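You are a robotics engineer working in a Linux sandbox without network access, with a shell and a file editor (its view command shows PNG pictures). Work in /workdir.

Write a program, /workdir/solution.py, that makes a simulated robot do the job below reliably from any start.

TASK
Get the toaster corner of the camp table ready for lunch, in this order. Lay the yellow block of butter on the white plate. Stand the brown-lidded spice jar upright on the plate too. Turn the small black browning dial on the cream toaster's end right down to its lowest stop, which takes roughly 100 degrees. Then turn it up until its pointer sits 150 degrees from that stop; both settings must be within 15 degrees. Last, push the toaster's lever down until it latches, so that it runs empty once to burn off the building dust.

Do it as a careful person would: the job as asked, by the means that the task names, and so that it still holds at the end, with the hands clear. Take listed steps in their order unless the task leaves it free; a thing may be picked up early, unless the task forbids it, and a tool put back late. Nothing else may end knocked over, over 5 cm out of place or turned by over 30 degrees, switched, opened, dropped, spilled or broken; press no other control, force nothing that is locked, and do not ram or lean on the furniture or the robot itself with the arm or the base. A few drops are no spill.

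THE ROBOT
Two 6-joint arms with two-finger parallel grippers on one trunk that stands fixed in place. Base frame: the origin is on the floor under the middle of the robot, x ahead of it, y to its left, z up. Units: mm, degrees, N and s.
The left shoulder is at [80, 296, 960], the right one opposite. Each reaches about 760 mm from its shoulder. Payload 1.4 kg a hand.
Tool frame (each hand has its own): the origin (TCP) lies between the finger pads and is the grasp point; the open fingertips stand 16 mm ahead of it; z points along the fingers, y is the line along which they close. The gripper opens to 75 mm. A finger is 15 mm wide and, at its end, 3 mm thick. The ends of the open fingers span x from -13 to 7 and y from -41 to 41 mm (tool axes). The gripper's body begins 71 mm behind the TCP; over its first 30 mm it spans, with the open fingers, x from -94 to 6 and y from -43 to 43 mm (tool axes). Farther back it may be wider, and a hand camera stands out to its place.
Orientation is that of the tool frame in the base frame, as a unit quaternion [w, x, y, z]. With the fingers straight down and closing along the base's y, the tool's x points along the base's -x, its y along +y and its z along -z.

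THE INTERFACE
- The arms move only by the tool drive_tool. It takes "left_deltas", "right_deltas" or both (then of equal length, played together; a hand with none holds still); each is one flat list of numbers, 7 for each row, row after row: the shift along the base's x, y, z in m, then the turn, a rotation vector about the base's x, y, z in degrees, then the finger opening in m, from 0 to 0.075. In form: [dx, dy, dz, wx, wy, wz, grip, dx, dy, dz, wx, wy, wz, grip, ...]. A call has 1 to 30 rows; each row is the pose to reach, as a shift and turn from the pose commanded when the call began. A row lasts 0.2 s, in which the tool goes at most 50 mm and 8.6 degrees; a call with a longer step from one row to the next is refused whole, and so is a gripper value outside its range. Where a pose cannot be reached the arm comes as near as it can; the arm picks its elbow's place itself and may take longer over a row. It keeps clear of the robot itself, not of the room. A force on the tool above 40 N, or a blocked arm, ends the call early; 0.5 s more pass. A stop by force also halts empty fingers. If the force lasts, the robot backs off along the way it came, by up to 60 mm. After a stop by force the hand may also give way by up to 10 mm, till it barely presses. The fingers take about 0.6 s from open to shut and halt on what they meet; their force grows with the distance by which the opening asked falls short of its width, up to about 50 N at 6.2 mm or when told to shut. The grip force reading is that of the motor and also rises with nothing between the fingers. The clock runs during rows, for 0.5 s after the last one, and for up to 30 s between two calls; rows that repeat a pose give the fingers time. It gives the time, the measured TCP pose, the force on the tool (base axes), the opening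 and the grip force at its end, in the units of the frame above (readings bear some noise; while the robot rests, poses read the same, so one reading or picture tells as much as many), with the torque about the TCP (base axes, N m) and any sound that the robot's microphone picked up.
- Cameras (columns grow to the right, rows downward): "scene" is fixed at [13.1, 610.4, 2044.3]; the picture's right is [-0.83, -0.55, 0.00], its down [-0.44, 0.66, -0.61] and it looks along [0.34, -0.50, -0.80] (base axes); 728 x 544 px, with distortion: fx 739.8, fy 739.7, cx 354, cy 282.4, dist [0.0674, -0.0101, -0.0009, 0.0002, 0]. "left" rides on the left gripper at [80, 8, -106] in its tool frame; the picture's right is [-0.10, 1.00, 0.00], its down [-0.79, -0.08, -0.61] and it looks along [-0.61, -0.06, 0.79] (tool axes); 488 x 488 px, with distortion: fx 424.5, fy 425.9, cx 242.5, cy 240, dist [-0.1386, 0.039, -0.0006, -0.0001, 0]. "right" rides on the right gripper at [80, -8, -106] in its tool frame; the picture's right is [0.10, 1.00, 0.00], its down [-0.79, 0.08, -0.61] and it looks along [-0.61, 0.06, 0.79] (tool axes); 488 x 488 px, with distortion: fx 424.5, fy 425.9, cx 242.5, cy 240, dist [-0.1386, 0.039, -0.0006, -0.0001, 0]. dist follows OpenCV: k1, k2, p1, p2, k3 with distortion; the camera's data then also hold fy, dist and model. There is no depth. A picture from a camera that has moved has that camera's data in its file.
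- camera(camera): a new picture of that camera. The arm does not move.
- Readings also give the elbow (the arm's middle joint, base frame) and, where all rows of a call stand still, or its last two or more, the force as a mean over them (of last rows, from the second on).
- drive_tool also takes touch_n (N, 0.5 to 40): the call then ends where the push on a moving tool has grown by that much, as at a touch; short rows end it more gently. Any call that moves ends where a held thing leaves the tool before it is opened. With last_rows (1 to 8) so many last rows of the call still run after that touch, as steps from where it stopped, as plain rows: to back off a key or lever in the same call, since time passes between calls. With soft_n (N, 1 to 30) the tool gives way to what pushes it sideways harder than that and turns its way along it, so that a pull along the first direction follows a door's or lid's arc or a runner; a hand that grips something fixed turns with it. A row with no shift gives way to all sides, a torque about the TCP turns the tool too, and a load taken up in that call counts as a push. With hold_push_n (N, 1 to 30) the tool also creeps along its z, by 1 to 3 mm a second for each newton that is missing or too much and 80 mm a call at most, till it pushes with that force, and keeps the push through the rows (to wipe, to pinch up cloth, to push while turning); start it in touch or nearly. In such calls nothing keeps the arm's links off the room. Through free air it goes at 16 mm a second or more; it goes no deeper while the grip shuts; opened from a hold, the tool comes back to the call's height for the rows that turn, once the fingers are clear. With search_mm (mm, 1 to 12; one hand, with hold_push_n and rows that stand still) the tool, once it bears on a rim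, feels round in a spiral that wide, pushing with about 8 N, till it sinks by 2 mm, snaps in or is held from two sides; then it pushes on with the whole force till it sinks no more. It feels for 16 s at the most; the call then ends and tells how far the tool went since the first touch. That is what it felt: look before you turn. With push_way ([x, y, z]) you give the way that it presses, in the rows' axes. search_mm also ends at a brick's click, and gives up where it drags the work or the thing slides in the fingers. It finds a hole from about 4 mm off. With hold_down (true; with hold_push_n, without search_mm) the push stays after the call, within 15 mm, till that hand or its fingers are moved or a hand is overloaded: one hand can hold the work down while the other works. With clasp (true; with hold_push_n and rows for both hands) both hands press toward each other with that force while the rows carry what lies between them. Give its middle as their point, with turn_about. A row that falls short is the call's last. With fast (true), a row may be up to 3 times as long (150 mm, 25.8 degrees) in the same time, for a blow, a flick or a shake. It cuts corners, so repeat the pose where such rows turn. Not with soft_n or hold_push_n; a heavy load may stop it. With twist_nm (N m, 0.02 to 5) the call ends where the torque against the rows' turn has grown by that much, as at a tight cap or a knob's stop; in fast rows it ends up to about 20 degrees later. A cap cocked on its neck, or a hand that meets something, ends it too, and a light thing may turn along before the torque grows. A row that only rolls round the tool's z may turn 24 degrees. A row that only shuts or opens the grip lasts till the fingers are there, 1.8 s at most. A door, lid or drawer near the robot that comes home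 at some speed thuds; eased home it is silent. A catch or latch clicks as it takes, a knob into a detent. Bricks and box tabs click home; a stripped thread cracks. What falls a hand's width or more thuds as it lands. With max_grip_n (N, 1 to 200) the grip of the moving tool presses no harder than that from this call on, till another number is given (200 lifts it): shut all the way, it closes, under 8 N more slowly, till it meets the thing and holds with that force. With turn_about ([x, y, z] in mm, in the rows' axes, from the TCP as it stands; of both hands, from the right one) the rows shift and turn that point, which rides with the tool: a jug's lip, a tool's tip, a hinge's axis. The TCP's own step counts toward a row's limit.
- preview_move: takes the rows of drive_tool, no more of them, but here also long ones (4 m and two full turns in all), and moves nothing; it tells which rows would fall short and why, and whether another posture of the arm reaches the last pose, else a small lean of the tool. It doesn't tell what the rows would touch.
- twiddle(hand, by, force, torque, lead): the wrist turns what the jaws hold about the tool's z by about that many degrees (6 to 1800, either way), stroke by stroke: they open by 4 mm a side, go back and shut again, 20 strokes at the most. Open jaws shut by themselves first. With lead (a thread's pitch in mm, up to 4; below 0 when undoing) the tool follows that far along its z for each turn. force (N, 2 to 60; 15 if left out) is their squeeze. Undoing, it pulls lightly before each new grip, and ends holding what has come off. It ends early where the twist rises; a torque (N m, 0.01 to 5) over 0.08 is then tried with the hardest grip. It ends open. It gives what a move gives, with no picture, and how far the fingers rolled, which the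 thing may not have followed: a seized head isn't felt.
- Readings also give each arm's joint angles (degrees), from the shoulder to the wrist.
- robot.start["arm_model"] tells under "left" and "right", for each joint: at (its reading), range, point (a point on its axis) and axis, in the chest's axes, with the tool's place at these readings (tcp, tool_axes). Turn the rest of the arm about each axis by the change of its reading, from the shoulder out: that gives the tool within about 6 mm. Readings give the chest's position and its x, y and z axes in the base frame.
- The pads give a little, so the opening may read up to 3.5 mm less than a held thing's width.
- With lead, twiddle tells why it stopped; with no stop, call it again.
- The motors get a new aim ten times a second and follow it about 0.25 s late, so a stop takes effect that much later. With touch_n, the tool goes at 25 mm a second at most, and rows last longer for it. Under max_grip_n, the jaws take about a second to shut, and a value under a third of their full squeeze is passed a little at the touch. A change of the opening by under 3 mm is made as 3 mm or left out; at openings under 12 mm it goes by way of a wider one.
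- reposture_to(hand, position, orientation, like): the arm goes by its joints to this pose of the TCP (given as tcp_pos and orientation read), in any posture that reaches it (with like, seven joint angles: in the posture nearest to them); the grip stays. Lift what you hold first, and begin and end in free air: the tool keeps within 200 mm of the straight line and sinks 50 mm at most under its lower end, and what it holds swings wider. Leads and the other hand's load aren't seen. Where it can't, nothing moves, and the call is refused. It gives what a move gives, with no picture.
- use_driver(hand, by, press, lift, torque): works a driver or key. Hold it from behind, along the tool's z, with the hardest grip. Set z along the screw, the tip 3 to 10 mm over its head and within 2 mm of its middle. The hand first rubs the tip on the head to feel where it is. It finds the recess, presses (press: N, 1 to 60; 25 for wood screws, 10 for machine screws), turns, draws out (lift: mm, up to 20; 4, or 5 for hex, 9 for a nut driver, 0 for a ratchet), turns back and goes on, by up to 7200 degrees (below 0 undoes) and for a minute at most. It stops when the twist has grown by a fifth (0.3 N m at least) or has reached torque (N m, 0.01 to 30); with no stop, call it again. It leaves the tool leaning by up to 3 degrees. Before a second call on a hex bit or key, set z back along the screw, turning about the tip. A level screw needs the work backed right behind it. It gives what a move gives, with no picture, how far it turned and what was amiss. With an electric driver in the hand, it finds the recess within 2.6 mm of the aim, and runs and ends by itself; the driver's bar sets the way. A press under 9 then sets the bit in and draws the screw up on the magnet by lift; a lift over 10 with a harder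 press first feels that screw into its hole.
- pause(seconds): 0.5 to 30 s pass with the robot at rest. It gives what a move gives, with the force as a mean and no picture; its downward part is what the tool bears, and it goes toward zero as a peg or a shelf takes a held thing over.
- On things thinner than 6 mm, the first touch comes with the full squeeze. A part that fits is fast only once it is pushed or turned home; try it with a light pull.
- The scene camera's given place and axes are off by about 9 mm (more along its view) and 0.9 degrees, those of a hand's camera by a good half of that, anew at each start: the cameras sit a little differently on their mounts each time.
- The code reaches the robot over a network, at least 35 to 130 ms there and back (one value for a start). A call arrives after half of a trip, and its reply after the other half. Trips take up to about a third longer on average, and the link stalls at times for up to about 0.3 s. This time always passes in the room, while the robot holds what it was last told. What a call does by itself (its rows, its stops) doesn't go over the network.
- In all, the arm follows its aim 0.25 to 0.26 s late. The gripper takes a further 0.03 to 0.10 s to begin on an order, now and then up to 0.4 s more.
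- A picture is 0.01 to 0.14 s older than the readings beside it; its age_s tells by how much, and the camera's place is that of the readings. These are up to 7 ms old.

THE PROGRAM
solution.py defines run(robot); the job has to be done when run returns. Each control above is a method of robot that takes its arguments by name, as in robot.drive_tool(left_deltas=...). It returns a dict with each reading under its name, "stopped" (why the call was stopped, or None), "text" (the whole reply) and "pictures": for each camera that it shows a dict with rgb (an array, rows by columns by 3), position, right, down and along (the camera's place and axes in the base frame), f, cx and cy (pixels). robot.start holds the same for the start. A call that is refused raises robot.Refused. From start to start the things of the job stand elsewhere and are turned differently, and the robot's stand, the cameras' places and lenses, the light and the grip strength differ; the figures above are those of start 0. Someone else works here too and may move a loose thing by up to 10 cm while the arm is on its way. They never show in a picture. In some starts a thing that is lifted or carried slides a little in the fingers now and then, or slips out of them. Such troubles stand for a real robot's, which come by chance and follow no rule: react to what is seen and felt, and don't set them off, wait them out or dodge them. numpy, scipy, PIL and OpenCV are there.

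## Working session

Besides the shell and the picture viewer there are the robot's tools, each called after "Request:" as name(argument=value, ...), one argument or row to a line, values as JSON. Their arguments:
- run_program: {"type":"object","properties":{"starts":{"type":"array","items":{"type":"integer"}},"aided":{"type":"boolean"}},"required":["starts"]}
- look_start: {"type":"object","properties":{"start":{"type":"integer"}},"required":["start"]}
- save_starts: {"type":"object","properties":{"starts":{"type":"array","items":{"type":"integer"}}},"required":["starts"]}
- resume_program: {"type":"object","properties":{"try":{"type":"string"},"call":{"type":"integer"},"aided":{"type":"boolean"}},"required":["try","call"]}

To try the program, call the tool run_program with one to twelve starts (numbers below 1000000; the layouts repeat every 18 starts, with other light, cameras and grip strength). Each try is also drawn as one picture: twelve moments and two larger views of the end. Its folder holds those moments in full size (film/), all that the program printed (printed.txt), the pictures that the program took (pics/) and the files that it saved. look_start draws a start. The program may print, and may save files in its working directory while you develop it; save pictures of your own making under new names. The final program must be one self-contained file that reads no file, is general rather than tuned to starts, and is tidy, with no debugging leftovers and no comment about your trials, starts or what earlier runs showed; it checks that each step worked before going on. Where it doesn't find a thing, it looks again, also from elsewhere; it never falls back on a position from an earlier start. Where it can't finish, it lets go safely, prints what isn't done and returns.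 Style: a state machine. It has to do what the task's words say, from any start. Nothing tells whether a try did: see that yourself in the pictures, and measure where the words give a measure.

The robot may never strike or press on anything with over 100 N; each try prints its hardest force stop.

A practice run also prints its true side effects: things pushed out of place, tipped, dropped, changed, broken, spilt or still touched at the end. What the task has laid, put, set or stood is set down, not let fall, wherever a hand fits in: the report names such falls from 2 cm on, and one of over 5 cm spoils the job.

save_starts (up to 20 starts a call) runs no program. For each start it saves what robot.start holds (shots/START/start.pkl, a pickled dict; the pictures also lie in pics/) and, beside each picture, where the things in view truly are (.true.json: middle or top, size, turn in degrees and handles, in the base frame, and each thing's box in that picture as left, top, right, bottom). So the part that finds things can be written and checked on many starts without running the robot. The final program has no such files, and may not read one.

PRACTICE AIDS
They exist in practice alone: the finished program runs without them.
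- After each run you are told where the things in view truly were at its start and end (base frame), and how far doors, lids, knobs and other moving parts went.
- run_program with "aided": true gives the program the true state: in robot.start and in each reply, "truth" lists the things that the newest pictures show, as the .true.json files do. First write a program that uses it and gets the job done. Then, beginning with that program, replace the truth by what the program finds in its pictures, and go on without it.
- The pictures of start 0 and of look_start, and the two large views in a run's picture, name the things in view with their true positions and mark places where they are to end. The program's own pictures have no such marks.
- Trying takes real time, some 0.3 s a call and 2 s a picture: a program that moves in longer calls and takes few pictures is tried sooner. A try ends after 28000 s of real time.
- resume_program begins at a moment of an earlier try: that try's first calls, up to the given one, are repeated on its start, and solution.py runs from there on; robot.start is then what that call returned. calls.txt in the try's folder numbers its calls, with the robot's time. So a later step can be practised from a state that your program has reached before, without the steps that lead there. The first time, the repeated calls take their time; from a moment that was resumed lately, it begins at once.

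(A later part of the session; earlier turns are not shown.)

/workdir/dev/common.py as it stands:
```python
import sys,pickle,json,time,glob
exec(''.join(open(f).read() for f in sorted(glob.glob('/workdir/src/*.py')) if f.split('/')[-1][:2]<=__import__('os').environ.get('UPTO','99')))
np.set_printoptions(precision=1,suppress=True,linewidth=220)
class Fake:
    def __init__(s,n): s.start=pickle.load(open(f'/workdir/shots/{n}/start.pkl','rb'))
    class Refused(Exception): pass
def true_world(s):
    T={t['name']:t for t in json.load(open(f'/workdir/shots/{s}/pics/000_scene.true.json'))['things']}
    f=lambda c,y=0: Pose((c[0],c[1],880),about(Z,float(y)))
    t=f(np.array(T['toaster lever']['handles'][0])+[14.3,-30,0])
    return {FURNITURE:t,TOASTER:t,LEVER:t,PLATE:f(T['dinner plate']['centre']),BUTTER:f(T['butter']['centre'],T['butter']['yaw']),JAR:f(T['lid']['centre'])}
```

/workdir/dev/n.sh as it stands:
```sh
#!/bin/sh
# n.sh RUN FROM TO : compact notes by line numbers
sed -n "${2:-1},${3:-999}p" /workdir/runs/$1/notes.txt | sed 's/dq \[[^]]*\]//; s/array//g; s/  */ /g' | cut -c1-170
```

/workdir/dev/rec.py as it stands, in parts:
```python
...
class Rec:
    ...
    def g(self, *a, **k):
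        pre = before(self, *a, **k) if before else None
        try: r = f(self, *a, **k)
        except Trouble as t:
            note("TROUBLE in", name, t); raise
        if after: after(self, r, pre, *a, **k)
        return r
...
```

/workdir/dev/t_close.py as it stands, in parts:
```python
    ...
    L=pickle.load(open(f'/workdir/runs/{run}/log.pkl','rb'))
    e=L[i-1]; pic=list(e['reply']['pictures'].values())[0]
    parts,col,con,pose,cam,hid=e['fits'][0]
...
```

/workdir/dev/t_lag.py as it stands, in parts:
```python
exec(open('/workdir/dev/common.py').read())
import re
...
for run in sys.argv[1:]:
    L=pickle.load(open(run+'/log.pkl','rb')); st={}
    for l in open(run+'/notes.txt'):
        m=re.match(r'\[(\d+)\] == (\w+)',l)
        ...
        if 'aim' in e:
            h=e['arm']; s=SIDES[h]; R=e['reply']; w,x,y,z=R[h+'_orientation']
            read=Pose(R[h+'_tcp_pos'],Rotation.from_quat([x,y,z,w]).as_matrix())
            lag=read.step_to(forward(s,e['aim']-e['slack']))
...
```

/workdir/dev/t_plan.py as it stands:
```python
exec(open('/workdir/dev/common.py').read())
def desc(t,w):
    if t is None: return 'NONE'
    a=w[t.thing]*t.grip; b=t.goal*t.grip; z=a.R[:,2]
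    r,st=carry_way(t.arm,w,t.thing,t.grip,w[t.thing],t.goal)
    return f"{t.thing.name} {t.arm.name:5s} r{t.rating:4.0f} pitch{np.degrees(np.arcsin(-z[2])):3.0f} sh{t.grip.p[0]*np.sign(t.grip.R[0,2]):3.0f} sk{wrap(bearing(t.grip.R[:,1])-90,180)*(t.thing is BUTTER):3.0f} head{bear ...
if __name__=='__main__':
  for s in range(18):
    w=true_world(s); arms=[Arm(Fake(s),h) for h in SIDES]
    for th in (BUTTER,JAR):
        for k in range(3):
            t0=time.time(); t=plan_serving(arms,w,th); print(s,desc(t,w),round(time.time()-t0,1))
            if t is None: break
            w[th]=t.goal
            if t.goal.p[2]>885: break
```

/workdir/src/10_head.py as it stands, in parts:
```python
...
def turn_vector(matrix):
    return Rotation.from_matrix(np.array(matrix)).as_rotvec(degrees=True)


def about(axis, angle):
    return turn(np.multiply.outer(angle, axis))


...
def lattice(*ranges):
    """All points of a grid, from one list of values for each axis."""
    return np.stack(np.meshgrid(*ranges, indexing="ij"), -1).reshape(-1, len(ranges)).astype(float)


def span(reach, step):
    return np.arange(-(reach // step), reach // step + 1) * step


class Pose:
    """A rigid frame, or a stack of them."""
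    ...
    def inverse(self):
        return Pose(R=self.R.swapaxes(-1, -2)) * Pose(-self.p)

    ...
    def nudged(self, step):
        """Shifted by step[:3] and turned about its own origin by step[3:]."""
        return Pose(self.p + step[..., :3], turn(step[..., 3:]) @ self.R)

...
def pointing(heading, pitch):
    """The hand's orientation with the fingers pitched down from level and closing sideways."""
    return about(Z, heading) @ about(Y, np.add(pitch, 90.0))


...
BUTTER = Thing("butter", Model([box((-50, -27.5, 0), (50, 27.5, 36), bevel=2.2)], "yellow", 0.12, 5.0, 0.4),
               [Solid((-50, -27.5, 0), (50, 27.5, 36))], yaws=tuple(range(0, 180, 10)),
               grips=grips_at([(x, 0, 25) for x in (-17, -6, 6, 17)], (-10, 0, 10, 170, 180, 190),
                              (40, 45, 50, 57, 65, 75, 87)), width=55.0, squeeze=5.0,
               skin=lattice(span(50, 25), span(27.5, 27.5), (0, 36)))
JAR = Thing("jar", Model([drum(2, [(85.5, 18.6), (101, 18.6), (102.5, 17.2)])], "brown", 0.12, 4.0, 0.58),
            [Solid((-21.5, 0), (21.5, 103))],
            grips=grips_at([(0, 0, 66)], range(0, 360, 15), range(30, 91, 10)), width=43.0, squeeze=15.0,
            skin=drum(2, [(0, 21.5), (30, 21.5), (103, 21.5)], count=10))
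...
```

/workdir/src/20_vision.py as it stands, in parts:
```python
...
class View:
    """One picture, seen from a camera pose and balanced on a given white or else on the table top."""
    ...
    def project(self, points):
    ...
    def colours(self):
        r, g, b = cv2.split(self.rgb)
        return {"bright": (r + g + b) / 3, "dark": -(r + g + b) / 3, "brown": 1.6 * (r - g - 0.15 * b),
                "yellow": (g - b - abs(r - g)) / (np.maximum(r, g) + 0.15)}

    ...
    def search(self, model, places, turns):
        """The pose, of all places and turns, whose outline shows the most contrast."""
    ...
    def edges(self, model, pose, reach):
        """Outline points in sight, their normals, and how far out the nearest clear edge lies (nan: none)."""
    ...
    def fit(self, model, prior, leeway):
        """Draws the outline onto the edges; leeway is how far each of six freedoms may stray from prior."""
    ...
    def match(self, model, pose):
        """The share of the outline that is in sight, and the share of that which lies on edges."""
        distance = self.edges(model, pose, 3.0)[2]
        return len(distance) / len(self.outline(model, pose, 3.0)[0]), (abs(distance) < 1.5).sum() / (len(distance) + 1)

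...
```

```bash
cd /workdir; dev/n.sh 016_start11 95 135; COLS=3 python3 dev/overlay.py runs/016_start11 /tmp/o.png 74 77 85 34 63 
```

```text
[71] == PICK jar right 25 goal [502.2 133.5 886. ]
[73] r t161 n32 at [ 391. -155. 978.] off [ 0.2 -0. -5.4 -0.4 1. 0.1] strain [ 0.2 -0.4 -0. -0.4 -0.1 0.1] F [ 1. -1. 3.] gap 74.9 0.0
[74] locate brown 1 (([ 441.6, -117.9, 888. ]), 0.3, [1.0, 0.99])
[74] correct right by [ 6.1 -4.2 -7.7 -0.1 0.3 0. ] error [12.4 13.4 -7.6 -1.2 1.5 0.6]
[75] r t162 n1 at [ 398. -150. 982.] off [-0.8 0.3 3.2 0.1 -0.5 0.5] strain [ 0.3 0. 0. -0.2 0.4 0.4] F [-0. -2. -4.] gap 74.9 0.1
[76] r t163 n4 at [ 423. -134. 959.] off [-1.4 0.8 -2.5 0.1 0.2 -0. ] strain [ 0.1 -0. -0.4 0.2 0.2 0.1] F [-2. -2. -2.] gap 74.9 0.1
[77] locate brown 1 (([ 447.9, -122.6, 880.2]), 0.3, [1.0, 0.9])
[77] correct right by [-0.3 0.7 -0. -0.2 0.3 0. ] error [12.1 14.1 -7.6 -1.4 1.8 0.6]
[78] r t164 n3 at [ 447. -123. 945.] off [ 0.3 -0.6 -1.1 0. 0.2 -0.1] strain [ 0.2 -0.4 -0.3 0.4 0.3 -0.1] F [-4. -2. -0.] gap 74.9 0.0
[79] r t169 n8 at [ 448. -122. 946.] off [ 0.6 0.2 1.3 0. -0.2 0. ] strain [ 0.2 -0.3 -0.2 0.3 0.3 -0. ] F [-3. -0. 0.] gap 41.3 11.3
[80] r t171 n5 at [ 445. -123. 990.] off [-1.8 -0.5 1.1 0.1 -0.3 0.1] strain [ 0.2 0.3 -0.7 0.6 0.3 0. ] F [ 1. -1. -0.] gap 38.2 11.2
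[81] locate bright 1 (([501.7, 179.1, 883.5]), -1.1, [0.88, 0.99])
[81] locate yellow 1 (([497.1, 194. , 881. ]), 0.1, [1.0, 0.99])
[81] == CARRY
[82] r t176 n20 at [500. 132. 982.] off [-2. -1.2 -7.3 -1.1 0.6 0.1] strain [ 0.1 -0. -1. 0. 0.1 0.2] F [-5. -5. -0.] gap 38.2 11.0
[83] r t176 n1 at [503. 135. 989.] off [ 0.5 1.5 -0.2 0.3 0.3 0.1] strain [ 0.1 -0.3 -0.5 -0.2 0.5 -0. ] F [-3. -2. -3.] gap 38.2 10.4
[84] locate bright 1 (([501.6, 179.1, 883.6]), -1.3, [0.69, 0.99])
[84] locate yellow 1 (([497.4, 193.5, 879.1]), -0.1, [0.93, 0.98])
[85] == SET_DOWN
[86] r t178 n3 at [506. 138. 981.] off [ 3.7 4.5 15.3 1.9 -2.3 -0.2] strain [ 0. 0.2 -0.1 1.9 -0.1 0.1] F [3. 2. 2.] gap 38.2 11.0
[86] TROUBLE in set_down the right hand has met something
[86] TROUBLE in set_down the right hand has met something
[86] == RECOVER
[86] == REPLAN
[86] == CARRY
[87] r t179 n4 at [497. 128. 978.] off [ -5.2 -5.1 -10.5 -1.9 2.1 0.1] strain [ 0.1 0.1 -0.2 -0.7 0.2 -0. ] F [-1. -2. 0.] gap 38.2 10.9
[88] r t180 n1 at [502. 133. 986.] off [-0.5 -0.1 -2.5 -0.2 0.2 0.2] strain [ 0.1 -0. -0.5 -0.6 0.3 0.1] F [-4. -6. -2.] gap 38.2 10.8
[89] locate bright 1 (([501.5, 179.1, 883.8]), -1.3, [0.69, 0.99])
[89] locate yellow 1 (([497.6, 193.2, 878.3]), -0.2, [0.95, 0.98])
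[90] == SET_DOWN
[91] r t182 n3 at [506. 137. 980.] off [ 4. 3.5 13.7 1.4 -1.9 0.1] strain [0. 0.4 0.3 0.8 0. 0.4] F [2. 2. 4.] gap 38.2 10.6
[92] r t183 n2 at [501. 132. 961.] off [-0.9 -1.5 -4.5 0.1 0.6 -0.2] strain [ 0.1 0.4 -0.4 1. 0.2 -0. ] F [1. 2. 2.] gap 38.2 10.7
[93] r t184 n1 at [501. 133. 963.] off [-1.3 -0.6 -3.3 -0.5 0.5 0.1] strain [ 0.1 0.2 -0.4 0.5 0.2 -0.1] F [ 3. 4. -1.] gap 38.2 11.0
[94] r t184 n1 at [502. 132. 962.] off [-0. -1.5 -3.5 -0.4 0.3 -0.2] strain [ 0.2 0.1 -0.7 0.4 0.1 -0.1] F [ 5. 4. -1.] gap 38.2 10.9
[95] r t186 n3 at [502. 135. 957.] off [-0.3 1.5 2.8 0.1 -0.1 0. ] strain [ 0. 0.1 -0.2 0.1 -0. -0.1] F [-1. -3. 1.] gap 38.2 10.6
[96] r t187 n3 at [504. 134. 952.] off [ 1.9 0.4 3. 0.4 -0.4 -0.1] strain [ 0.1 0.1 0.1 0.3 -0. -0.1] F [-0. 1. 3.] gap 38.2 10.1
[97] r t188 n3 at [501. 133. 942.] off [-1. -0.5 -2.2 -0.2 0. 0.2] strain [ 0.1 0.2 -0.5 0.7 0.1 0.1] F [-3. -3. 0.] gap 38.2 10.7
[98] r t189 n3 at [502. 133. 934.] off [-0.4 -0.7 -0.5 -0.4 0.1 -0.4] strain [-0. 0.1 -0.3 0.2 -0.5 -0. ] F [-0. 0. 2.] gap 38.2 10.8
[99] r t190 n3 at [503. 133. 925.] off [ 0.9 -0.8 -0.5 -0. 0.3 0.1] strain [ 0.2 0. -0. -0.2 -0.1 -0.1] F [2. 4. 1.] gap 38.2 10.7
[100] r t192 n3 at [502. 135. 921.] off [-0.6 1.7 3.9 0.4 -0.5 0.2] strain [-0. 0.4 -0.2 0.4 -0.2 0. ] F [-2. -4. 2.] gap 38.2 10.9
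[101] r t193 n3 at [505. 134. 920.] off [ 2.5 0.9 7.2 0.9 -0.8 0.1] strain [ 0.2 0.8 -0.2 1.2 0.1 0.2] F [-1. -1. 3.] gap 38.2 11.1
```

View /tmp/o.png

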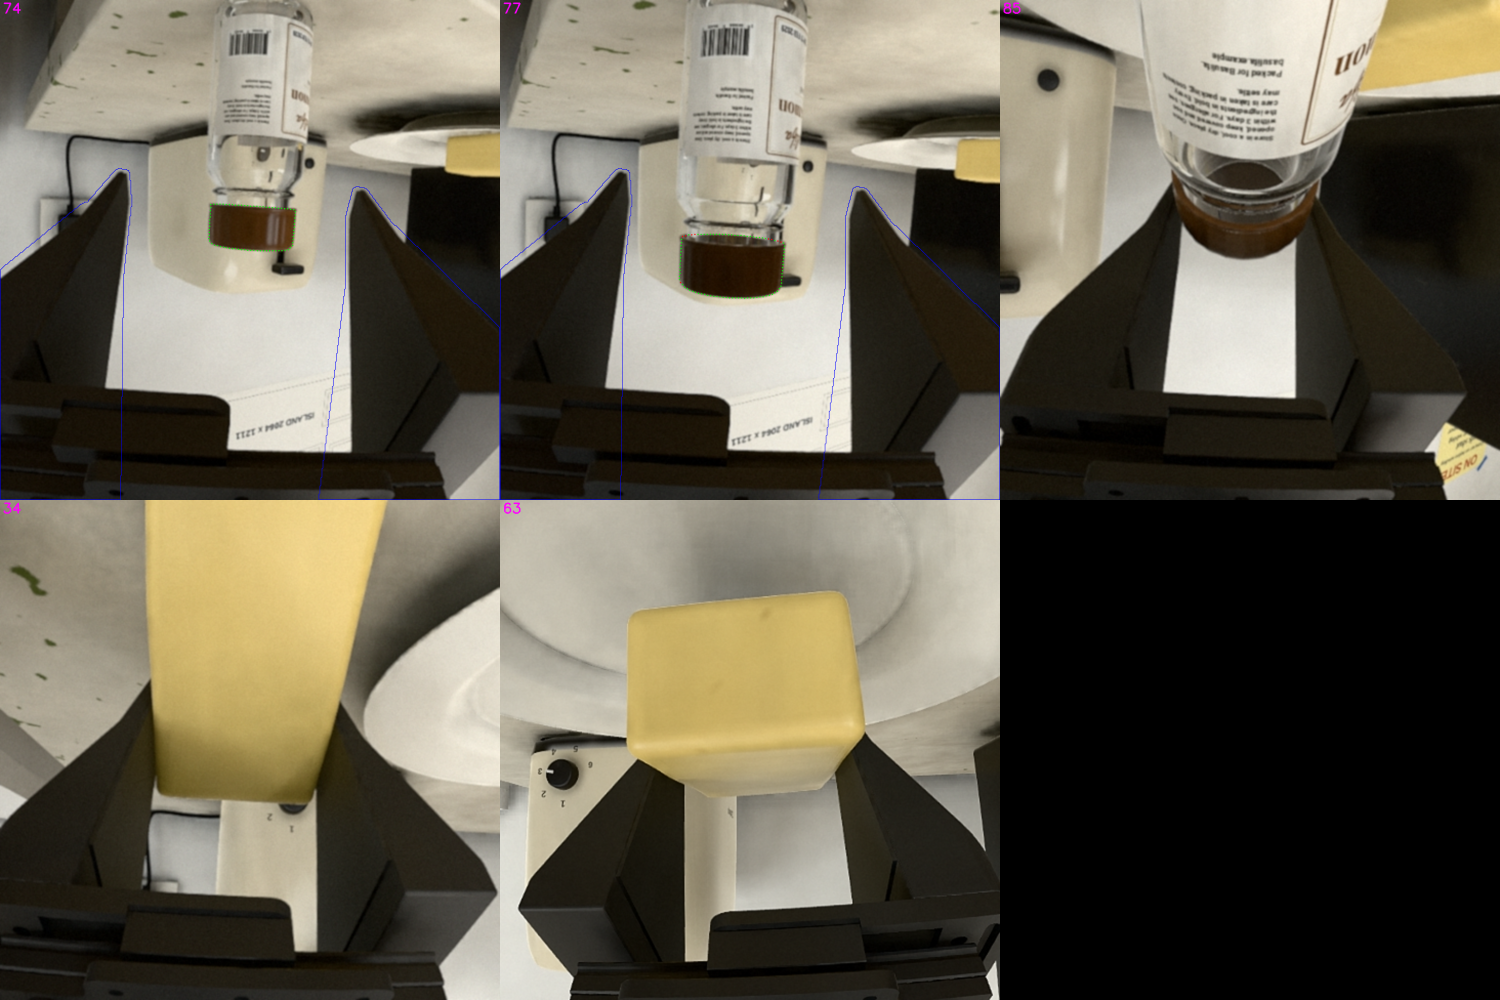

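```bash
cd /workdir; cat > dev/t_held.py <<'EOF'
exec(open('/workdir/dev/common.py').read())
import re
tiles=[]
for run in sys.argv[1:]:
    L=pickle.load(open(run+'/log.pkl','rb'))
    for l in open(run+'/notes.txt'):
        m=re.match(r'\[(\d+)\] == SET_DOWN',l)
        if m:
            e=L[int(m[1])-1]
            if e['call']!='camera': continue
            pic=list(e['reply']['pictures'].values())[0]; im=np.ascontiguousarray(pic['rgb']).astype(np.uint8).copy()
            cam=Pose(*e['camera']); 
            tool=[x for x in L[:int(m[1])] if 'aim' in x][-1]; h=tool['arm']; w,x,y,z=tool['reply'][h+'_orientation']; R=Rotation.from_quat([x,y,z,w]).as_matrix()
            cv2.putText(im,f"{run[5:]} {m[1]} p{np.degrees(np.arcsin(-R[2,2])):.0f}",(5,25),0,0.7,(255,0,255),2); tiles.append(im)
n=5; M=np.zeros((488*((len(tiles)+n-1)//n),488*n,3),np.uint8)
for k,t in enumerate(tiles): M[k//n*488:k//n*488+488,k%n*488:k%n*488+488]=t
f=min(1,1700/M.shape[1]); cv2.imwrite('/tmp/o.png',cv2.resize(M,None,fx=f,fy=f,interpolation=cv2.INTER_AREA)[...,::-1])
EOF
python3 dev/t_held.py runs/016_* runs/014_start7 runs/014_start0
```

```text
(no output)
```

View /tmp/o.png

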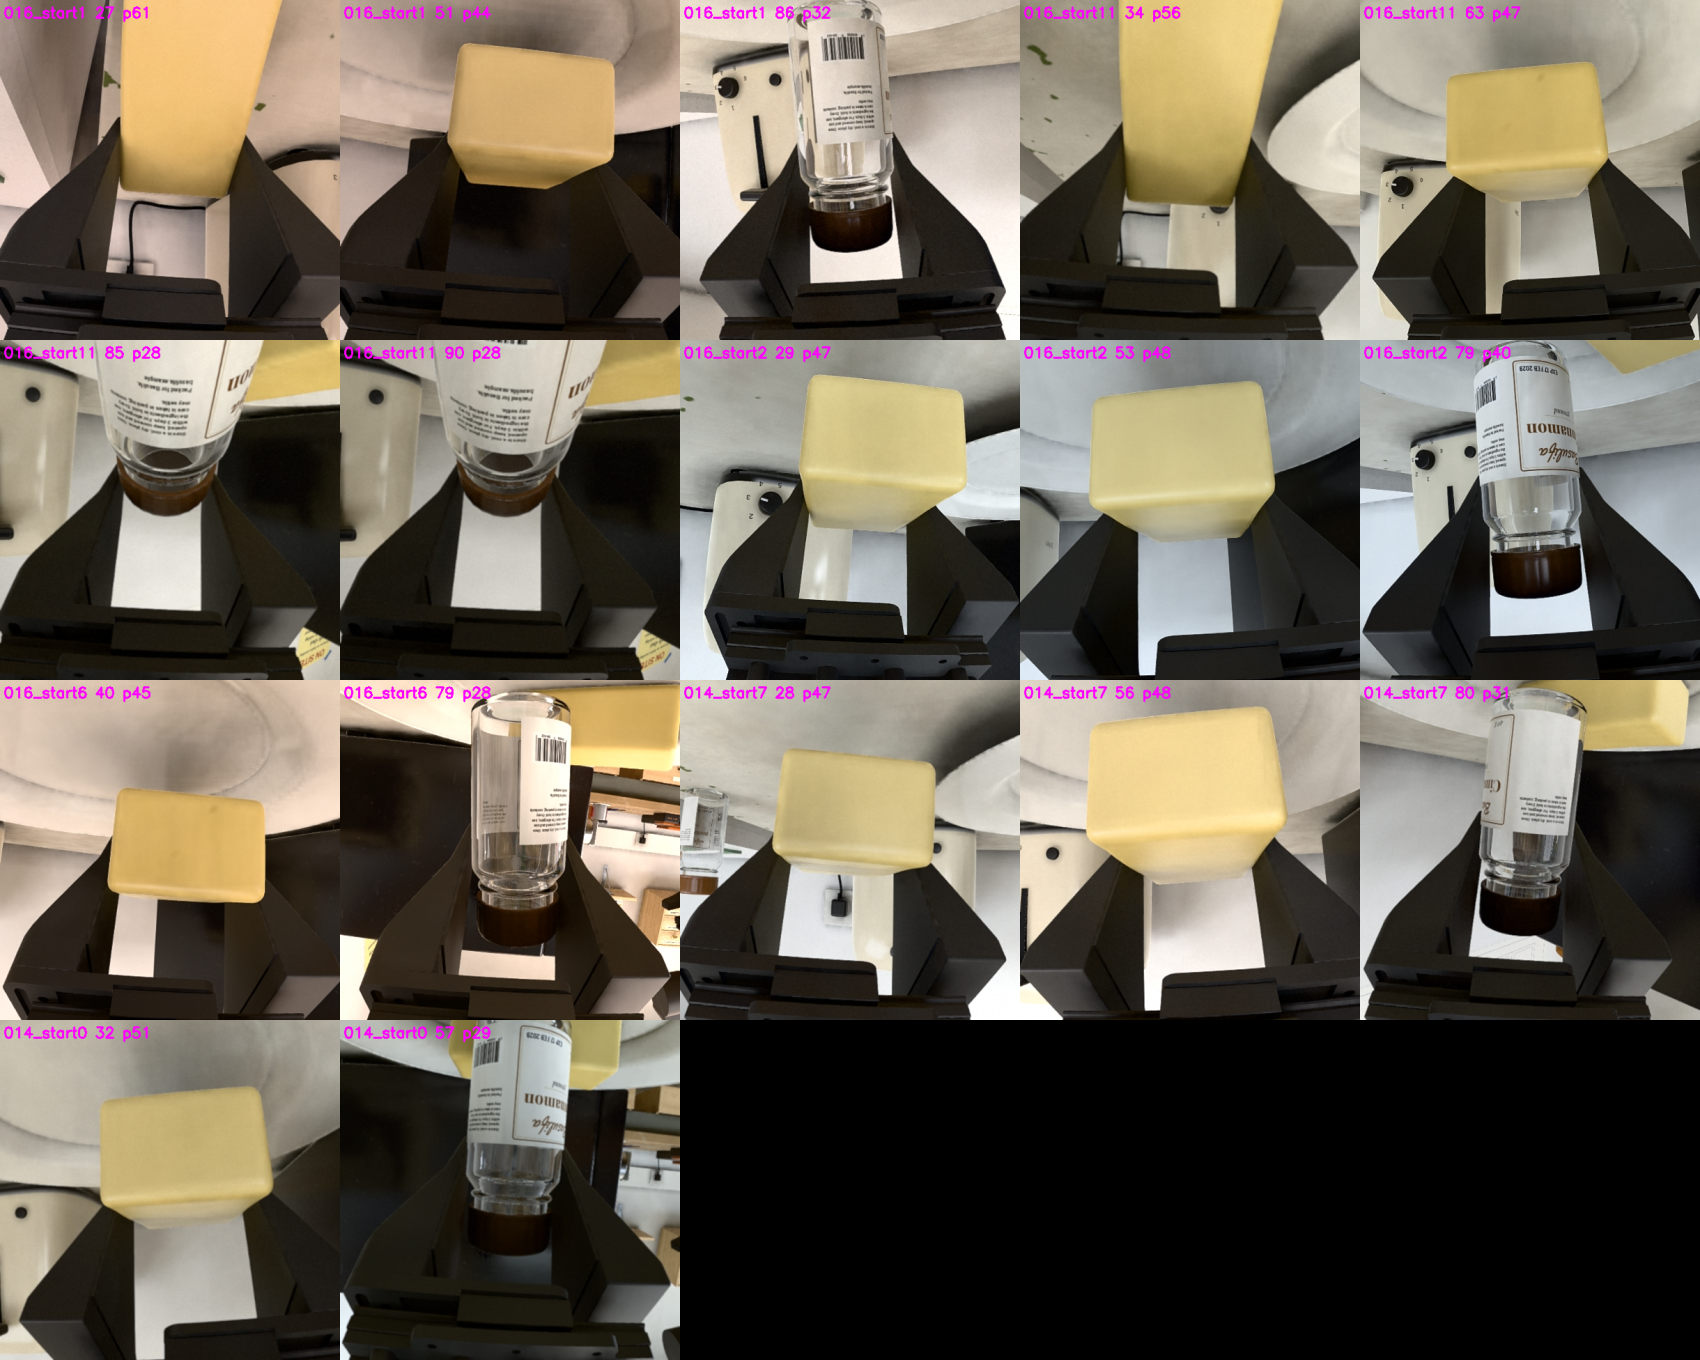

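```bash
cd /workdir; cat dev/t_all.py; cat > dev/t_held2.py <<'EOF'
exec(open('/workdir/dev/common.py').read())
import re
from dataclasses import replace
tiles=[]
for run in sys.argv[1:]:
    L=pickle.load(open(run+'/log.pkl','rb')); thing=None; white={}
    for l in open(run+'/notes.txt'):
        m=re.match(r'\[(\d+)\] == PICK (\w+)',l)
        if m: thing={'butter':BUTTER,'jar':JAR}[m[2]]
        m=re.match(r'\[(\d+)\] == SET_DOWN',l)
        if m:
            i=int(m[1]); e=L[i-1]
            if e['call']!='camera': continue
            pic=list(e['reply']['pictures'].values())[0]; im=np.ascontiguousarray(pic['rgb']).astype(np.uint8).copy()
            tool=[x for x in L[:i] if 'aim' in x][-1]; h=tool['arm']; w,x,y,z=tool['reply'][h+'_orientation']
            hand=Pose(tool['reply'][h+'_tcp_pos'],Rotation.from_quat([x,y,z,w]).as_matrix()).nudged(tool['error'])
            wh=[x['white'] for x in L[:i] if x.get('arm')==h and 'white' in x]
            v=View(pic,hand.inverse()*Pose(*e['camera']),wh[-1] if wh else None)
            pitch=np.degrees(np.arcsin(-hand.R[2,2]))
            grip=Pose((0,0,25 if thing is BUTTER else 66),pointing(0,pitch))
            model=replace(thing.model,parts=[grip.inverse()(p) for p in thing.model.parts],colour=thing.model.colour)
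            v.colours['x']=v.colours[model.colour]; model=replace(model,colour='x',margin=2.5)
            t=time.time()
            rough=v.search(model,lattice(span(30,2.5),[0],span(30,2.5)),about(Y,span(54,6)))
            P=v.fit(model,rough,(10,2,10,2,8,2)); g=grip*P.inverse()
            print(run,i,thing.name,'p',round(pitch),'grip',g.p,'pivot',turn_vector(P.R),np.round(v.match(model,P),2).tolist(),round(time.time()-t,2))
            pts,n,d=v.edges(model,P,3.0)
            for q,dd in zip(v.project(P(pts)),d): cv2.circle(im,tuple((q+0.5).astype(int)),1,(0,255,0) if abs(dd)<1.5 else (255,0,0),-1)
            cv2.putText(im,f"{run[5:]} {m[1]} p{pitch:.0f}",(5,25),0,0.7,(255,0,255),2); tiles.append(im)
n=5; M=np.zeros((488*((len(tiles)+n-1)//n),488*n,3),np.uint8)
for k,t in enumerate(tiles): M[k//n*488:k//n*488+488,k%n*488:k%n*488+488]=t
f=min(1,1700/M.shape[1]); cv2.imwrite('/tmp/o.png',cv2.resize(M,None,fx=f,fy=f,interpolation=cv2.INTER_AREA)[...,::-1])
EOF
python3 dev/t_held2.py runs/016_* runs/014_start7 runs/014_start0
```

```text
exec(open('/workdir/dev/t_plan.py').read().split("if __name__")[0])
for s in map(int,sys.argv[1:]):
    w=true_world(s); arms=[Arm(Fake(s),h) for h in SIDES]
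    for th in (BUTTER,JAR):
        for k in range(4):
            t0=time.time(); t=plan_serving(arms,w,th); print(s,desc(t,w),round(time.time()-t0,1),flush=True)
            if t is None: break
            w[t.thing]=t.goal
            if t.goal.p[2]>885: break
    p=plan_strokes(arms,w); a,tilt,lo,hi=p; H=dial_hold(w[TOASTER],tilt,np.array([lo,hi]))
    u=plan_push(arms,w)
    print(s,'    dial',w[TOASTER].p[:2],a.name,tilt,lo,hi,'spare',a.solve(H)[1],'room',a.room(a.solve(H)[0],w,42,False),'|',u and (u[0].name,round(bearing(u[2].R[:,2])),round(np.degrees(np.arcsin(-u[2].R[2,2]))),float(u[0].solve(u[2])[1].round()),float(u[0].solve(u[1])[1].round())),flush=True)
runs/016_start1 27 butter p 57 grip [-44.3  -0.7  20. ] pivot [ 0.9 13.8  0.8] [1.0, 0.39] 0.14
runs/016_start1 51 butter p 45 grip [-15.2  -0.3  30.4] pivot [-0.1 -3.5  0.2] [1.0, 0.85] 0.14
runs/016_start1 86 jar p 30 grip [-13.   -0.2  67.2] pivot [ -0.4 -30.8   0.2] [1.0, 0.46] 0.09
runs/016_start11 34 butter p 57 grip [-32.7  -0.6  21.7] pivot [1.6 7.1 1.4] [1.0, 0.34] 0.13
runs/016_start11 63 butter p 50 grip [-7.6  0.7 27.2] pivot [ 0.3 -1.5  0. ] [1.0, 0.7] 0.13
runs/016_start11 85 jar p 30 grip [-11.   -0.  106.4] pivot [  0.  -36.    0.1] [1.0, 0.47] 0.08
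runs/016_start11 90 jar p 30 grip [-18.   -0.7  90.2] pivot [ 0.1 24.6  0.7] [1.0, 0.52] 0.08
runs/016_start2 29 butter p 50 grip [ 5.4 -2.1 28.1] pivot [-0.  -1.8 -0.1] [1.0, 0.71] 0.12
runs/016_start2 53 butter p 50 grip [-6.8  0.2 29.1] pivot [-0.8 -2.2 -0.5] [1.0, 0.84] 0.13
runs/016_start2 79 jar p 41 grip [-3.1 -0.6 67.5] pivot [ 0.  -3.8 -0.9] [1.0, 0.75] 0.08
runs/016_start6 40 butter p 50 grip [-9.2  0.9 23.3] pivot [ 2.1 11.7  1.5] [1.0, 0.58] 0.12
runs/016_start6 79 jar p 31 grip [-10.   -2.9  60.7] pivot [ -0.6 -28.5   0.5] [1.0, 0.48] 0.07
runs/014_start7 28 butter p 45 grip [-11.   -2.   33.9] pivot [-1.1 12.2 -0.1] [1.0, 0.65] 0.12
runs/014_start7 56 butter p 50 grip [ 3.8 -0.7 27.9] pivot [-0.7 -3.2 -0.5] [1.0, 0.62] 0.12
runs/014_start7 80 jar p 30 grip [ 3.1  0.4 67.1] pivot [-0.   0.6  0.9] [1.0, 0.8] 0.08
runs/014_start0 32 butter p 51 grip [-11.   -0.4  32.7] pivot [-0.9  9.4 -0.2] [1.0, 0.69] 0.13
runs/014_start0 57 jar p 30 grip [-10.7  -1.   65.5] pivot [ 0.9 -1.2 -1.3] [1.0, 0.38] 0.08
```

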